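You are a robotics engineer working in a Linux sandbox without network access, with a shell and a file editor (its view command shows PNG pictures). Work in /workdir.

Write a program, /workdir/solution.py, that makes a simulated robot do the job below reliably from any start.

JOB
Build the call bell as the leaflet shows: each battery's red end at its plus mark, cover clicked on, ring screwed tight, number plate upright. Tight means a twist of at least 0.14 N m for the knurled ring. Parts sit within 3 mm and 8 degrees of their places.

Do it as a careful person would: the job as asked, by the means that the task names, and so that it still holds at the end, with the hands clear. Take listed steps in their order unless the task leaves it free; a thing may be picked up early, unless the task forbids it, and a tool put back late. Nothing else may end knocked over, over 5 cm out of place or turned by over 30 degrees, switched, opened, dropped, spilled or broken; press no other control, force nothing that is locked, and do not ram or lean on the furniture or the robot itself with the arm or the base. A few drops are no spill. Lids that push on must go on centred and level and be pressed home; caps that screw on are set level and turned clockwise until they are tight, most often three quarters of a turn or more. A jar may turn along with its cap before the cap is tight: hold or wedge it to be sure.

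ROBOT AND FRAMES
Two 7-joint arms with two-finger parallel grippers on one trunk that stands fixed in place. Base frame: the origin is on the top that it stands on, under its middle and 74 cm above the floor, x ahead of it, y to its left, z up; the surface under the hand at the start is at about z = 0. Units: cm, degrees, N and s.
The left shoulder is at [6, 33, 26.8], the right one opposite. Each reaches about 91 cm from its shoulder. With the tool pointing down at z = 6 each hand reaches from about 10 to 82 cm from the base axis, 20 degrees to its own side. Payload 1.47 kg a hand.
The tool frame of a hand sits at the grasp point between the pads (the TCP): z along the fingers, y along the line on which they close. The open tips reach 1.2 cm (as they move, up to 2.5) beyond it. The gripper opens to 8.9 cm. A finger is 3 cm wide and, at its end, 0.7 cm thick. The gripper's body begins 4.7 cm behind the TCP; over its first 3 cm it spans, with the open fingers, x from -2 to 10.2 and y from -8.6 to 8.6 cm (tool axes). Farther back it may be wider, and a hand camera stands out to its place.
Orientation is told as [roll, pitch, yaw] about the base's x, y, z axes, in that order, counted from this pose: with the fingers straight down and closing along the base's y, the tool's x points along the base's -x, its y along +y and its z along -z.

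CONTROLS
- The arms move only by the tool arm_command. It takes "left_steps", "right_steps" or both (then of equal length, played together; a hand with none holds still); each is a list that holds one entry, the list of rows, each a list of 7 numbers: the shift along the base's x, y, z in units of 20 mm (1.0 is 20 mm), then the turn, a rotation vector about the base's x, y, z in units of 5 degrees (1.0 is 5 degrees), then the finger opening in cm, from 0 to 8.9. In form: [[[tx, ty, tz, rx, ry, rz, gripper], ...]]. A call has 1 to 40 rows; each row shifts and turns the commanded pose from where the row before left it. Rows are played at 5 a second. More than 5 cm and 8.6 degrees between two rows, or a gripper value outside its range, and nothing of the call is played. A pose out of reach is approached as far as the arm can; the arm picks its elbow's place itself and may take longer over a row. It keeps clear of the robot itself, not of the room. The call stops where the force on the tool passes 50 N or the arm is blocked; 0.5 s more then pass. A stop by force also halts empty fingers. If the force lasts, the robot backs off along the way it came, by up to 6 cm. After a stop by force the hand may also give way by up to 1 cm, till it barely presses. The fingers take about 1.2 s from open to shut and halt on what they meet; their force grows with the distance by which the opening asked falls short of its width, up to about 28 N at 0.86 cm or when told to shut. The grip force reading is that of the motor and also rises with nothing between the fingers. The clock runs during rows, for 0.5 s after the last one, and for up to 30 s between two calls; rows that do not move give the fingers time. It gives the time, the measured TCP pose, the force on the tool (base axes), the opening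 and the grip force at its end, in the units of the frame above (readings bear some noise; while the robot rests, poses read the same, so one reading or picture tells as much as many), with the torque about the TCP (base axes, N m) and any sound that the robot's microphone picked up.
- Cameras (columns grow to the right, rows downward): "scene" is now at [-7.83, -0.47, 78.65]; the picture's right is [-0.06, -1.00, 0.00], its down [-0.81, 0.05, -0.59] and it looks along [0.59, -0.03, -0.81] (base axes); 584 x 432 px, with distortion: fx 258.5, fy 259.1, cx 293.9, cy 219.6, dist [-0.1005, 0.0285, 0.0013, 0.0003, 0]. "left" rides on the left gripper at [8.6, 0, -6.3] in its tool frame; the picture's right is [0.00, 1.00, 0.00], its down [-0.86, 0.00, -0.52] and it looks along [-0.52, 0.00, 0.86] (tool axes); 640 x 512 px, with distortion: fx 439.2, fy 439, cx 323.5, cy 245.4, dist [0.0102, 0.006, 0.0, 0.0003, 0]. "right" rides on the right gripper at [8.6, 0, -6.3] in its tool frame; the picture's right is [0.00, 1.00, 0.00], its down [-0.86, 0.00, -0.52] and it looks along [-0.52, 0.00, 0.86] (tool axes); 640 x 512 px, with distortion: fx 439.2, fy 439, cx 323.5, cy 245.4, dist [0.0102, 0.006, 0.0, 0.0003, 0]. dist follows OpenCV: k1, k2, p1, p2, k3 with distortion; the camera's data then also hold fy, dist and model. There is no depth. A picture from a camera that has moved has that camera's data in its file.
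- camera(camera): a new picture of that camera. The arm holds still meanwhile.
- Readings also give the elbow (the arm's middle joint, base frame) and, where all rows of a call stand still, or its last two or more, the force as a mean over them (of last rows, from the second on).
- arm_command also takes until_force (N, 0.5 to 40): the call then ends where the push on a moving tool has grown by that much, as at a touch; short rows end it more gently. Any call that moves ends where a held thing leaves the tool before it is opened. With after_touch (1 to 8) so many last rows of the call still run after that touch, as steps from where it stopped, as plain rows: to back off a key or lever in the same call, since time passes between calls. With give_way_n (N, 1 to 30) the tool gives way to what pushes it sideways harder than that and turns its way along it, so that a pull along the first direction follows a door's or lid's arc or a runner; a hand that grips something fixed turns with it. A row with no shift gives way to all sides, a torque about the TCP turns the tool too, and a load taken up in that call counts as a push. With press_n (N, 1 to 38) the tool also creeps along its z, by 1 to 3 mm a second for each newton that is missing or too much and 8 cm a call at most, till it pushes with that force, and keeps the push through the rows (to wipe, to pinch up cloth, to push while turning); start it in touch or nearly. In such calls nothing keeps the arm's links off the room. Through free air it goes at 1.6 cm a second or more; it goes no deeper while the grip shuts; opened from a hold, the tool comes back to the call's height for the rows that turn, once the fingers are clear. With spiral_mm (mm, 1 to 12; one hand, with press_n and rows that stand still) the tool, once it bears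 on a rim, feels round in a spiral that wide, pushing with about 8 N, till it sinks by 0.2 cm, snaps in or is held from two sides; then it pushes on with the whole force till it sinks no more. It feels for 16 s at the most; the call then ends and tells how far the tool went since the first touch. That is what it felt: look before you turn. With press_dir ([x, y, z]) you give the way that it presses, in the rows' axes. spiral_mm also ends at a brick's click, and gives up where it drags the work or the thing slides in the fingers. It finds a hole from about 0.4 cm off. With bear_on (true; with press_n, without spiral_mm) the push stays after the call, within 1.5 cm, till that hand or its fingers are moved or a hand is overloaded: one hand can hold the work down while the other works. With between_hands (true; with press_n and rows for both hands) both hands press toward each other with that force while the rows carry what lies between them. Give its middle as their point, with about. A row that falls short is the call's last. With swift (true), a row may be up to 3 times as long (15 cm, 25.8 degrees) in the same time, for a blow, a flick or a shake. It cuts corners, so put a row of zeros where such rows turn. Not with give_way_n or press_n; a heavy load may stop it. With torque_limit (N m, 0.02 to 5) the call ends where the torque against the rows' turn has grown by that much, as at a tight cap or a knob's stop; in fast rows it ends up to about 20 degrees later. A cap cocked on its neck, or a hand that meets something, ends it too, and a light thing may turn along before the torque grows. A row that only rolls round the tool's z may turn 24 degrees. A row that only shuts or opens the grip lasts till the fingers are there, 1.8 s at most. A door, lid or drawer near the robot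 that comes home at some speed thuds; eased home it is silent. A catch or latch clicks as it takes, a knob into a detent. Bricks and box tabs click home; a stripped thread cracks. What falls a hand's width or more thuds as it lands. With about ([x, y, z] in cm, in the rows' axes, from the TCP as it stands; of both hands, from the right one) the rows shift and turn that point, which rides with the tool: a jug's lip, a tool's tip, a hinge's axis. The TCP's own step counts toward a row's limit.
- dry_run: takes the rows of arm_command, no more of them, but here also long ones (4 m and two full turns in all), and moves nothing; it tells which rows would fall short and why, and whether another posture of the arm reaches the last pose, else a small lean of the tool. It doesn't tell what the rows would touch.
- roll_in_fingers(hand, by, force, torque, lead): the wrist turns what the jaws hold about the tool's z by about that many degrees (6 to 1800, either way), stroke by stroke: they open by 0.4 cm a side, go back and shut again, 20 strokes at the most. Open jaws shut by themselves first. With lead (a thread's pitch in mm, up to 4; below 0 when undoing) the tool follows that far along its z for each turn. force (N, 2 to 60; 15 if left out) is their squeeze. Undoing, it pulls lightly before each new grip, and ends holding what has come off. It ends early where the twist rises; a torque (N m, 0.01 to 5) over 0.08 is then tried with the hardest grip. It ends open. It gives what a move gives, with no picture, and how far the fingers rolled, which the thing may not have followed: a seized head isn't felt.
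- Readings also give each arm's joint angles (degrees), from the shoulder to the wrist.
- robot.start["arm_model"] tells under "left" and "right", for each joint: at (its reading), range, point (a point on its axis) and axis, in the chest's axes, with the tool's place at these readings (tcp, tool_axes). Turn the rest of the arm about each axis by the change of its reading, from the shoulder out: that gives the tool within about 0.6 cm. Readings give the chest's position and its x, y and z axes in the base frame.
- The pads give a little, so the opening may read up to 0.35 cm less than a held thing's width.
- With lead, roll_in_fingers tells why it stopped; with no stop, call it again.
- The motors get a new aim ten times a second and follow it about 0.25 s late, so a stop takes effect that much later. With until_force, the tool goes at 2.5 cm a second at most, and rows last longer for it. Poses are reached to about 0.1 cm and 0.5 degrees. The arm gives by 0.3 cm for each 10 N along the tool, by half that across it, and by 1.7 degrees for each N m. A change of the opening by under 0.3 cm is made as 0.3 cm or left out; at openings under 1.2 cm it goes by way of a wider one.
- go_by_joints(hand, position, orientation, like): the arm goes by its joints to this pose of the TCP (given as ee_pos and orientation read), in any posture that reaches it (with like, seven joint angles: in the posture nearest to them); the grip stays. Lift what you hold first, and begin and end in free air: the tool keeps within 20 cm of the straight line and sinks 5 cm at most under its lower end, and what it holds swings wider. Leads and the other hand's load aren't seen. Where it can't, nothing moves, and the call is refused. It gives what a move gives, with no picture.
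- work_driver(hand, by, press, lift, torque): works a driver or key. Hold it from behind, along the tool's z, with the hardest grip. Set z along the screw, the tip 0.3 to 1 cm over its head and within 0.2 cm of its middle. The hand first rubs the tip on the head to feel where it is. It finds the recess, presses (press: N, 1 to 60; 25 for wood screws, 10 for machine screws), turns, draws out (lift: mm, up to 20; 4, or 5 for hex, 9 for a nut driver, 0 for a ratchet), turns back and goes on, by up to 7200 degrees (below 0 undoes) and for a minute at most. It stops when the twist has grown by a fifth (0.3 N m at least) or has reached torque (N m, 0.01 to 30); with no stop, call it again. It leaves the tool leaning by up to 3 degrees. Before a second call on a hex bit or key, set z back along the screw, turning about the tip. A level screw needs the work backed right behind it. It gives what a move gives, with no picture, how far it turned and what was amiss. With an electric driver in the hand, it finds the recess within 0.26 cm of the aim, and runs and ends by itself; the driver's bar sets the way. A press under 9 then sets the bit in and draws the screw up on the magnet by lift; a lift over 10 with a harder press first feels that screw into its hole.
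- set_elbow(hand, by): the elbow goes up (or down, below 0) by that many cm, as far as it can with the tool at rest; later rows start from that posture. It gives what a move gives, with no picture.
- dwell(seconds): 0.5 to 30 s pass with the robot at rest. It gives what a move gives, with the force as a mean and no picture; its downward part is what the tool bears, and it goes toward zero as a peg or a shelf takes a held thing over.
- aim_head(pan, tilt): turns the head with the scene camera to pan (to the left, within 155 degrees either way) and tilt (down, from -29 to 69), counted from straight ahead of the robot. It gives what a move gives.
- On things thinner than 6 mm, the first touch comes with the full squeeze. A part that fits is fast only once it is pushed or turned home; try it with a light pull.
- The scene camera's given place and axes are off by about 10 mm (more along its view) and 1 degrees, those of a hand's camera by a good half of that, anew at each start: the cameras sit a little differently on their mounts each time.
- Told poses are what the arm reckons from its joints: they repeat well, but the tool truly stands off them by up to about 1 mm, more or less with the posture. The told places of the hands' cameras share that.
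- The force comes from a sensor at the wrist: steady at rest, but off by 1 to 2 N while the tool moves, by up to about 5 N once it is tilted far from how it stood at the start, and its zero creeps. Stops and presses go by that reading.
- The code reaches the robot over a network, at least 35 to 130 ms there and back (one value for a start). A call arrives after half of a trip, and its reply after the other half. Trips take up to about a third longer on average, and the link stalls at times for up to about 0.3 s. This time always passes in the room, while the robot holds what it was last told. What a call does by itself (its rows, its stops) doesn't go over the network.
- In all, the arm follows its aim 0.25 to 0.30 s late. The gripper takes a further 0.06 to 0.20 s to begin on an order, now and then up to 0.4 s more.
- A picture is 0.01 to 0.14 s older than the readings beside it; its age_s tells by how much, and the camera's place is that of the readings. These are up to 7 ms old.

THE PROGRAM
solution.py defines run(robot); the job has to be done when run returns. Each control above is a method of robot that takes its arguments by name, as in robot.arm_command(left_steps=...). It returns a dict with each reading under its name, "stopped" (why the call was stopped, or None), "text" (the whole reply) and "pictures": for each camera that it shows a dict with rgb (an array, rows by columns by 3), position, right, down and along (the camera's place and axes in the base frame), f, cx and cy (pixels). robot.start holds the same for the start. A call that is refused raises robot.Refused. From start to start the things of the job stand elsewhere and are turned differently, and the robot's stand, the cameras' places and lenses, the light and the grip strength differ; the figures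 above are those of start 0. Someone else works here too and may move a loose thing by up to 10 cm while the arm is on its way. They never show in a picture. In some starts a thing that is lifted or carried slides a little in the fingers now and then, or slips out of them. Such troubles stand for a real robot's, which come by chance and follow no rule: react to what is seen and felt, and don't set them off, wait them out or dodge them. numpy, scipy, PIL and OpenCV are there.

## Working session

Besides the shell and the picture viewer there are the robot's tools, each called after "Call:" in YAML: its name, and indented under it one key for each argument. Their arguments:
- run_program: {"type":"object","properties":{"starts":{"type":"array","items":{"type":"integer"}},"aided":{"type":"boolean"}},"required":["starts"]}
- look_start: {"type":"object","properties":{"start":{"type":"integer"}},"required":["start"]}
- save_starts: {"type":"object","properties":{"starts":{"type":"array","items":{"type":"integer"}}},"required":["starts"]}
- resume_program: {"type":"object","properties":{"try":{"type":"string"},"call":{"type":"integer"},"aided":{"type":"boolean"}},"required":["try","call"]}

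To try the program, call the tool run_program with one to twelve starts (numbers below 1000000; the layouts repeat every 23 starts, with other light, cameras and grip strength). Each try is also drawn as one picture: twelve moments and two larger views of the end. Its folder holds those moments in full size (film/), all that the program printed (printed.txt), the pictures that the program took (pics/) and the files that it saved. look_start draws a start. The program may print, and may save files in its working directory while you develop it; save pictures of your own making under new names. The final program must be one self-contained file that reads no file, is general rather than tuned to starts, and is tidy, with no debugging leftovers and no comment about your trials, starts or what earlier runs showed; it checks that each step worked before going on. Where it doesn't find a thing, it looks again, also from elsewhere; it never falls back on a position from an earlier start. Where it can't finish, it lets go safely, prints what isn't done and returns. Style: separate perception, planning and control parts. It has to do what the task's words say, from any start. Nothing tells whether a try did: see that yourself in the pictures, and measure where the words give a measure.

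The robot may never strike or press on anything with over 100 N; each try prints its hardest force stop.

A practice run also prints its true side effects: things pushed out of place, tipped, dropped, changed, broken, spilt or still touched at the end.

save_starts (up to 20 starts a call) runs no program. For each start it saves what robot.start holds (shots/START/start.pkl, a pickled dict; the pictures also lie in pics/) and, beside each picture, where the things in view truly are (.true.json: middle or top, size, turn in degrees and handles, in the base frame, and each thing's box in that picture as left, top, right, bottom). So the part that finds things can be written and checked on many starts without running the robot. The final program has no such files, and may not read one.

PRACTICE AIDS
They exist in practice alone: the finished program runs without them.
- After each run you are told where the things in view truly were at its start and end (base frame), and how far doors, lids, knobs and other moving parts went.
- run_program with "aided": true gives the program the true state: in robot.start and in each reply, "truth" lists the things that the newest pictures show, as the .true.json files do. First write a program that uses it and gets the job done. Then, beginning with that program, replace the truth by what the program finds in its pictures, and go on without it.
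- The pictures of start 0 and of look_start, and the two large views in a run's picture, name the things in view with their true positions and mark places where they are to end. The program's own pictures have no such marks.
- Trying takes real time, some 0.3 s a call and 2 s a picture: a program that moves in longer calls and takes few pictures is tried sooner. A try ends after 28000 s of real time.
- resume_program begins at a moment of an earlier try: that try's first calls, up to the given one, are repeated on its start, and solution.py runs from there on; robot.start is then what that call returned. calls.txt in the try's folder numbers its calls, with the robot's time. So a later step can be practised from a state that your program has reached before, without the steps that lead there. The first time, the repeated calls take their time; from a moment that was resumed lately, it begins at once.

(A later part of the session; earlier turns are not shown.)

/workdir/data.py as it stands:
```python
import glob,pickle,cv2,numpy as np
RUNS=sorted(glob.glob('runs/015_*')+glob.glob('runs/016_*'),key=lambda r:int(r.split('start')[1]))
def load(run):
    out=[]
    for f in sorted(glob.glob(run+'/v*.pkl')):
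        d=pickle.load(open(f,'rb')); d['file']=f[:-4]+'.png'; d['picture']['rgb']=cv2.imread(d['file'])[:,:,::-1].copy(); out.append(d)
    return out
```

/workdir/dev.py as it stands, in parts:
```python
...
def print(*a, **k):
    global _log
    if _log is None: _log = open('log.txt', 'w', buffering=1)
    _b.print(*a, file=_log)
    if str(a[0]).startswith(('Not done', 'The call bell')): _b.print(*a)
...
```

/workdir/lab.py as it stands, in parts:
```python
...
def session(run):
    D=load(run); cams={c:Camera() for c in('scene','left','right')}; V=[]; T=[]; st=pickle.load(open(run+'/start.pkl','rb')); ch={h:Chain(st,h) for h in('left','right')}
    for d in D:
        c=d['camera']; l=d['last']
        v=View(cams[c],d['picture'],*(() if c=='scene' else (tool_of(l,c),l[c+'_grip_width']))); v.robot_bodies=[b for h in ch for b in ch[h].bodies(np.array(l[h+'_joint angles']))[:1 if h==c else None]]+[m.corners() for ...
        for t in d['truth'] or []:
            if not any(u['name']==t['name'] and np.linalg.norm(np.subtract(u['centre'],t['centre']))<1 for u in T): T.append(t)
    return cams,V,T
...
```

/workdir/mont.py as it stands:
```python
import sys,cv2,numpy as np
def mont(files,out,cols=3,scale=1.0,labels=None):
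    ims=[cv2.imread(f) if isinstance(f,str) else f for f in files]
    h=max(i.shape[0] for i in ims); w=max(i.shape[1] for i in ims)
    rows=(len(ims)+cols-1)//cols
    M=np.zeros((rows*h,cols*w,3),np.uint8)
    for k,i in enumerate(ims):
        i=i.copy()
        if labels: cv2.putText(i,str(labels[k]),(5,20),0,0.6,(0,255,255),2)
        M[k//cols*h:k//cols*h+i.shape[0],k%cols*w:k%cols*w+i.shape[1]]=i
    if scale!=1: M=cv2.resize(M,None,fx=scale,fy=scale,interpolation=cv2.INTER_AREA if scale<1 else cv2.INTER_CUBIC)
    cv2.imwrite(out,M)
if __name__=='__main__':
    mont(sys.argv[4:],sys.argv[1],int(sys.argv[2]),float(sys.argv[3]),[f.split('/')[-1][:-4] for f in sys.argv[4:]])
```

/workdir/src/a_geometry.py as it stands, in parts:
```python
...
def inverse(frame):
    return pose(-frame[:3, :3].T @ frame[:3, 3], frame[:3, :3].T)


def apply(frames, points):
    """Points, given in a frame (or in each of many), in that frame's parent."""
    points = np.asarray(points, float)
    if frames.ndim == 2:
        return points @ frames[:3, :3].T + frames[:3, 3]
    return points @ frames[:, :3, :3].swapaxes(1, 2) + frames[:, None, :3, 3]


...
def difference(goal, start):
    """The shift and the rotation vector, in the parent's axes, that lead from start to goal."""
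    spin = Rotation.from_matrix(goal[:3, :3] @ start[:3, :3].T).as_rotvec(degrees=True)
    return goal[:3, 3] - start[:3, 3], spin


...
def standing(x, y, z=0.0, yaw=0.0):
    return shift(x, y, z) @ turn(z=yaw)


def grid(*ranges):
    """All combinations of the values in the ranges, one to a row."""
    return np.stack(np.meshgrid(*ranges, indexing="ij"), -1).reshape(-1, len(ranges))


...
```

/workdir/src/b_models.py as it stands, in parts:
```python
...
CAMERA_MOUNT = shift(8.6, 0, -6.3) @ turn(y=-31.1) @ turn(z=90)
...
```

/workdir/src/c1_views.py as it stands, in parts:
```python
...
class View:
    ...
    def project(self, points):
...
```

View /workdir/v/a.png

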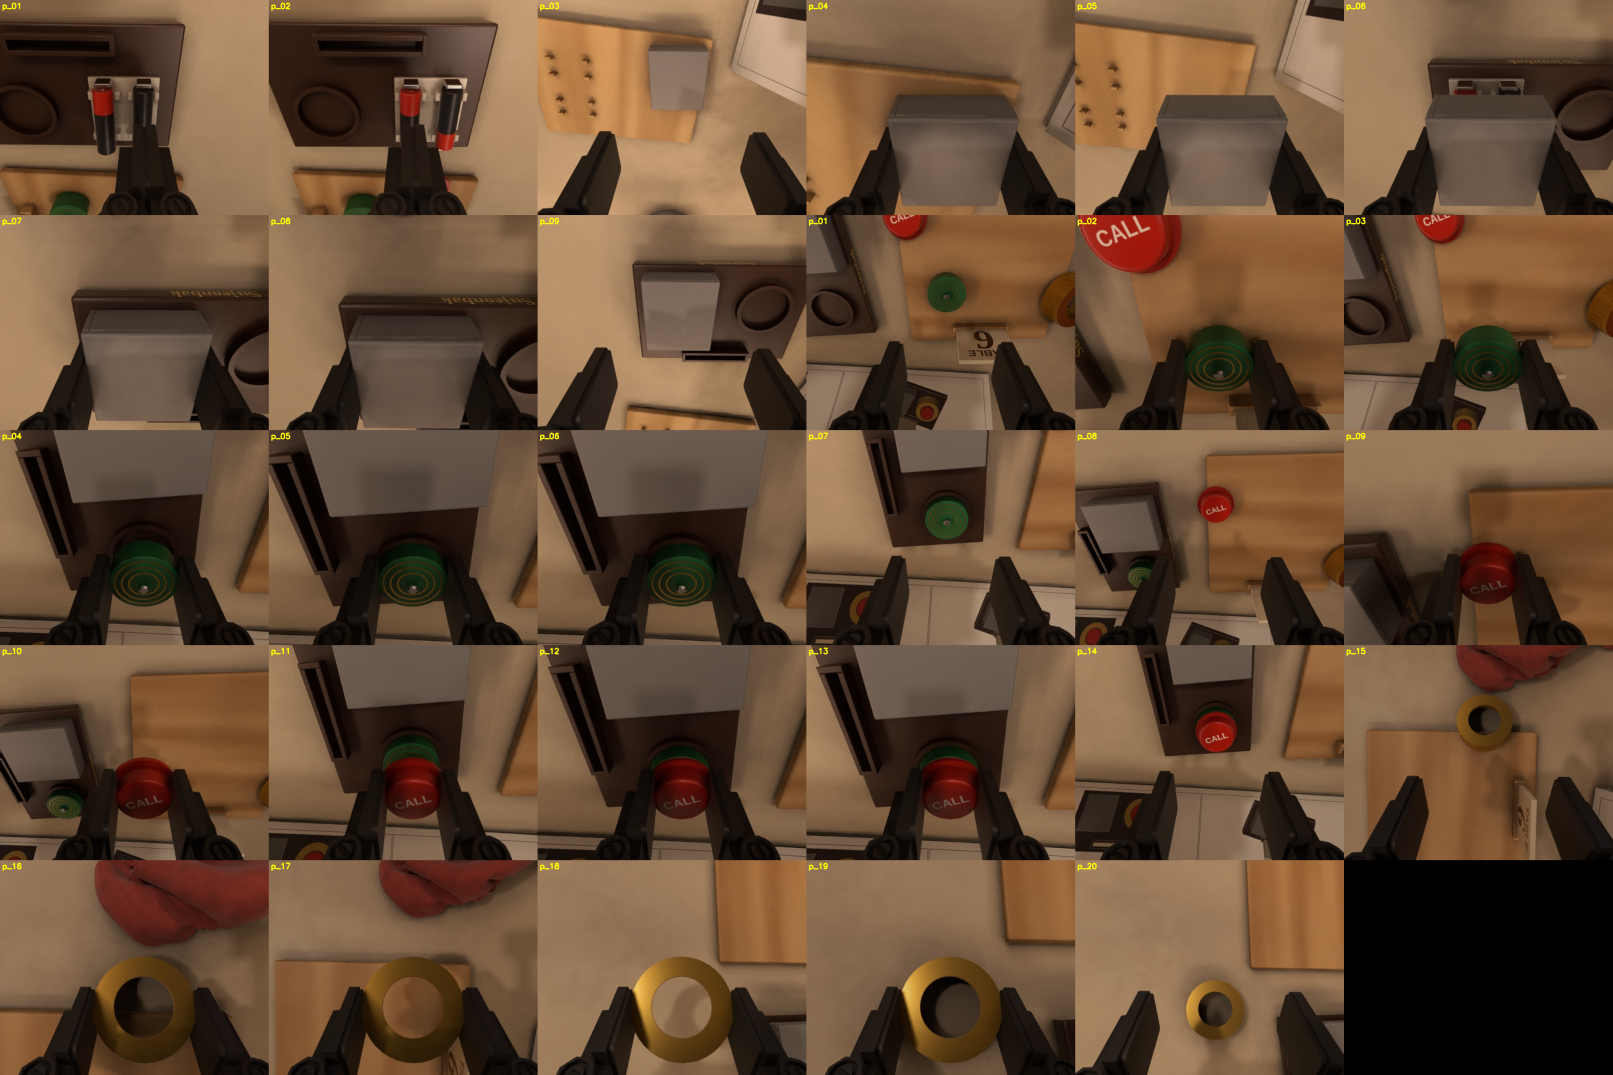

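View /workdir/v/b.png

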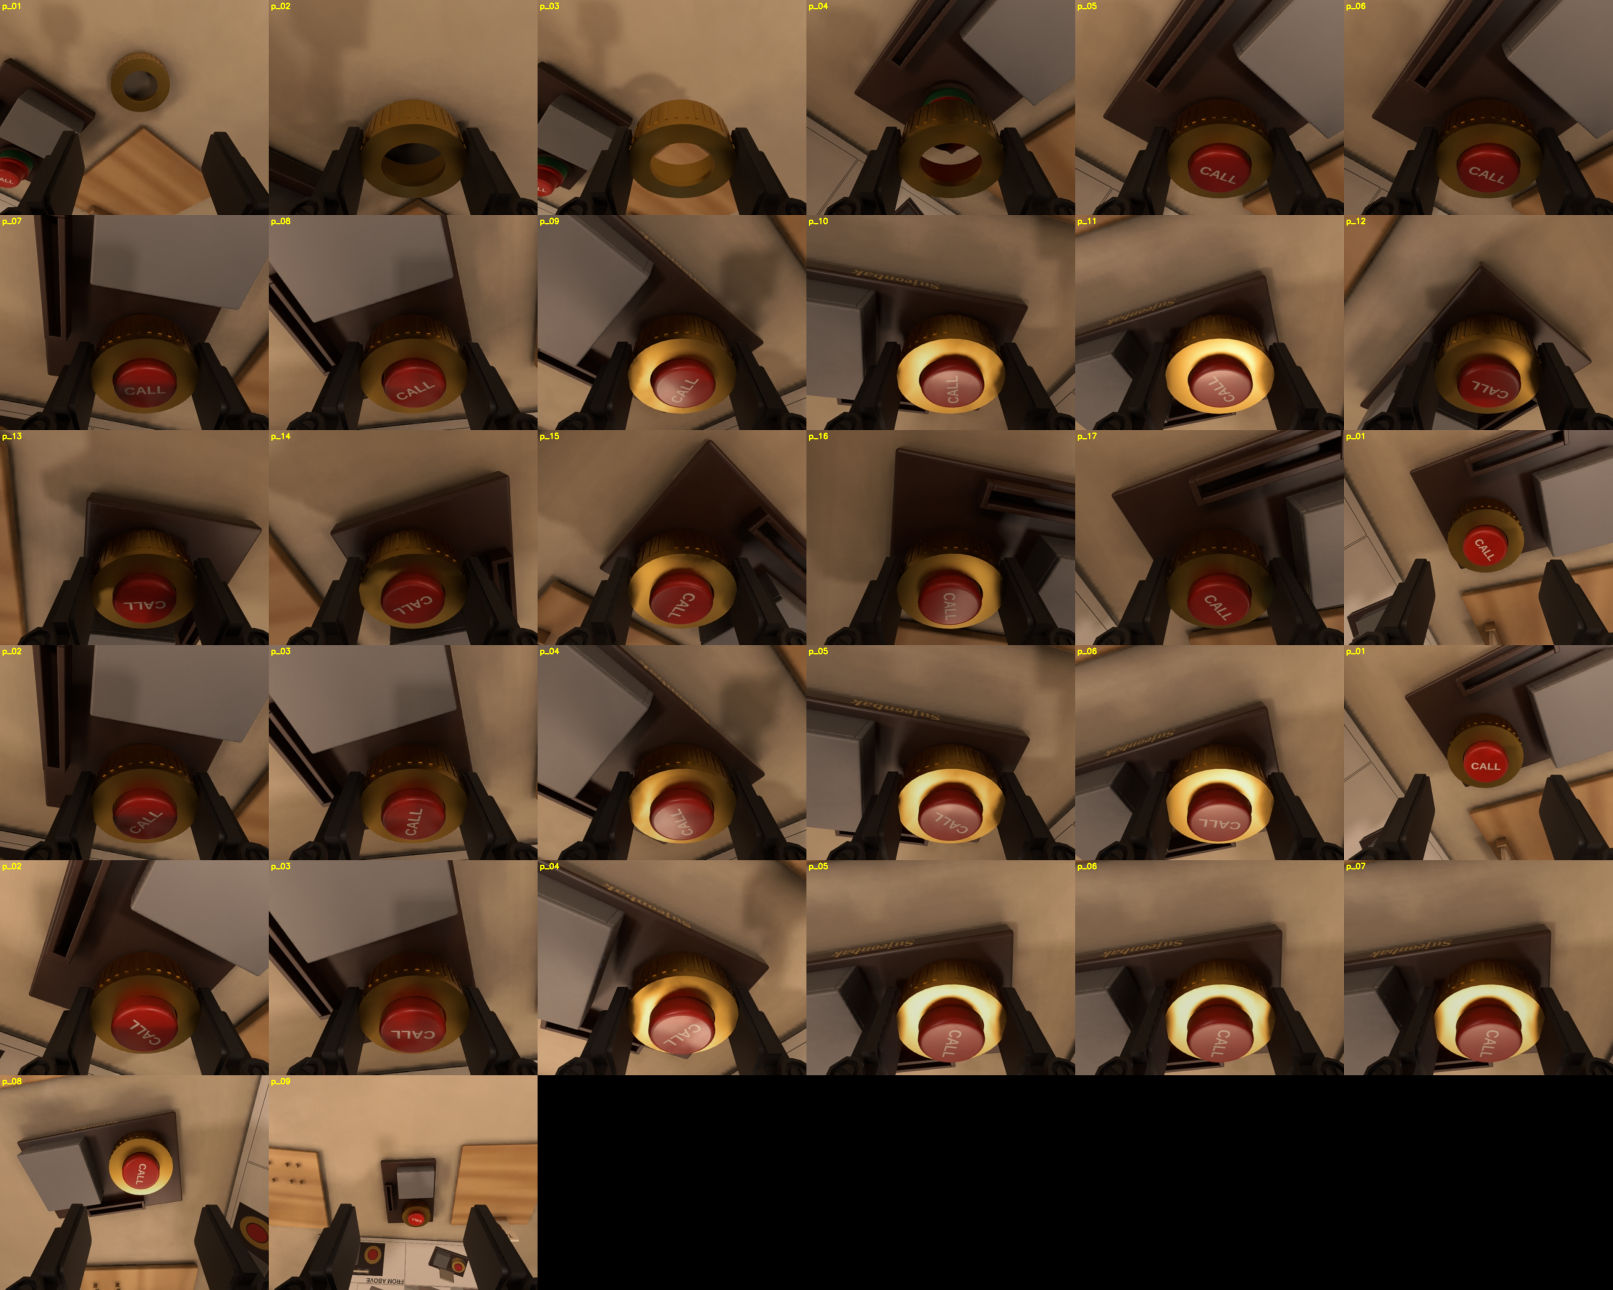

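```bash
cd /workdir && grep -h -o -E "\[['\"].*\]$" runs/0{08,09,10,11,12,13,14}*/printed.txt | sed -E 's/^.*\] (STOP )?\[/[/' | cut -c1-260 | sed -E 's/[0-9]+\.[0-9]+/N/g' | sort | uniq -c | sort -rn | head -20
cat > t2.py <<'E'
from lab import *
import json
for s in range(40):
    th={}
    for f in glob.glob(f'shots/{s}/pics/*.true.json'):
        for t in json.load(open(f))['things']: th[t['name']]=t
    if 'table number plate' in th and 'bell parts board' in th:
        p,b=th['table number plate'],th['bell parts board']
        print(s,(apply(inverse(standing(*b['centre'],b['yaw'])),p['centre'])).round(1),p['yaw']-b['yaw'],p['tilt'],th.get('call bell foot',{}).get('yaw',999)-b['yaw'],end=' | ')
print()
d=[]
for r in RUNS[:4]:
    cams,V,T=session(r)
    for v in V:
        if v.name=='left':
            m=inverse(v.tool)@v.told; d.append(np.r_[difference(m,CAMERA_MOUNT)])
d=np.array(d); np.set_printoptions(precision=3); print(d.mean(0),d.std(0),np.abs(d-d.mean(0)).max(0)); print(v.last['left_ee_pos'],v.last['left_orientation'],load(r)[3]['picture']['position'],load(r)[3]['picture']['right'])
cal=pickle.load(open('cal.pkl','rb')); ims=[]
for r in RUNS[::2]:
    cams,V,T=session(r); cams['left'].error,f=cal[r,'left']
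    for v in [v for v in V if v.tag=='foot' and v.name=='left'][:4]:
        P=grid(np.arange(1,6.4,.04),np.arange(-4.3,1.9,.04),[1.7]); px=v.project(apply(f,P)).reshape(135,-1,2).astype(np.float32)
        ims.append(cv2.remap(cv2.imread(v.file),px,None,cv2.INTER_LINEAR))
mont(ims,'v/a.png',8,1.0)
E
python t2.py
```

```text
      2 ["stopped in row 10 (left hand): the force on the tool changed by as much as was asked; the commanded pose now lies on the row's line, as far along as the tool go"]
      1 ['stopped in row 3 (left hand): the torque grew by the amount asked; the commanded pose is now the measured one']
      1 ['heard: snap']
      1 ["stopped in row 33 (left hand): the force on the tool changed by as much as was asked; the commanded pose now lies on the row's line, as far along as the tool go"]
      1 ["stopped in row 29 (left hand): the force on the tool changed by as much as was asked; the commanded pose now lies on the row's line, as far along as the tool go"]
      1 ["stopped in row 21 (left hand): the force on the tool changed by as much as was asked; the commanded pose now lies on the row's line, as far along as the tool go"]
      1 ["stopped in row 19 (left hand): the force on the tool changed by as much as was asked; the commanded pose now lies on the row's line, as far along as the tool go"]
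      1 ["stopped in row 18 (left hand): the force on the tool changed by as much as was asked; the commanded pose now lies on the row's line, as far along as the tool go"]
      1 ["stopped in row 16 (left hand): the force on the tool changed by as much as was asked; the commanded pose now lies on the row's line, as far along as the tool go"]
      1 ["stopped in row 14 (left hand): the force on the tool changed by as much as was asked; the commanded pose now lies on the row's line, as far along as the tool go"]
      1 ["stopped in row 12 (left hand): the force on the tool changed by as much as was asked; the commanded pose now lies on the row's line, as far along as the tool go"]
0 [0.1 7.5 3. ] 0.0 0 273.0 | 2 [0.  7.5 3. ] 0.0 0 -33.0 | 3 [0.  7.5 3. ] 0.0 0 350.0 | 4 [0.1 7.5 3. ] 0.0 0 -348.0 | 5 [-0.1  7.5  3. ] 0.0 0 220.0 | 6 [0.1 7.5 3. ] 0.0 0 -7.0 | 7 [-0.1  7.5  3. ] 0.0 0 89.0 | 8 [-0.1  7.5  3. ] 0.0 0 -147.0 | 9 [-0.   7.5  3. ] 0.0 0 4.0 | 10 [0.1 7.5 3. ] 0.0 0 -93.0 | 11 [0.1 7.5 3. ] 0.0 0 -240.0 | 13 [-0.   7.5  3. ] 0.0 0 93.0 | 14 [-0.1  7.5  3. ] 0.0 0 206.0 | 16 [-0.1  7.5  3. ] 0.0 0 153.0 | 17 [0.1 7.5 3. ] 0.0 0 -284.0 | 18 [0.  7.5 3. ] 0.0 0 179.0 | 20 [0.  7.5 3. ] 0.0 0 3.0 | 23 [0.1 7.5 3. ] 0.0 0 273.0 | 25 [0.  7.5 3. ] 0.0 0 -33.0 | 26 [0.  7.5 3. ] 0.0 0 350.0 | 27 [0.1 7.5 3. ] 0.0 0 -348.0 | 28 [-0.1  7.5  3. ] 0.0 0 220.0 | 30 [-0.1  7.5  3. ] 0.0 0 89.0 | 31 [-0.1  7.5  3. ] 0.0 0 -147.0 | 32 [-0.   7.5  3. ] 0.0 0 4.0 | 33 [0.1 7.5 3. ] 0.0 0 -93.0 | 34 [0.1 7.5 3. ] 0.0 0 -240.0 | 35 [0.  7.5 3. ] 0.0 0 -64.0 | 36 [-0.   7.5  3. ] 0.0 0 93.0 | 38 [0.  7.5 3. ] 0.0 0 -100.0 | 39 [-0.1  7.5  3. ] 0.0 0 153.0 | 
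[ 0.053 -0.108 -0.116  0.005 -0.041  0.029] [0.019 0.02  0.022 0.071 0.064 0.059] [0.065 0.055 0.066 0.183 0.157 0.149]
[62.95, 10.45, 13.32] [0.0, -13.1, 104.8] [35.98 19.76 50.2 ] [0.709 0.706 0.003]
```

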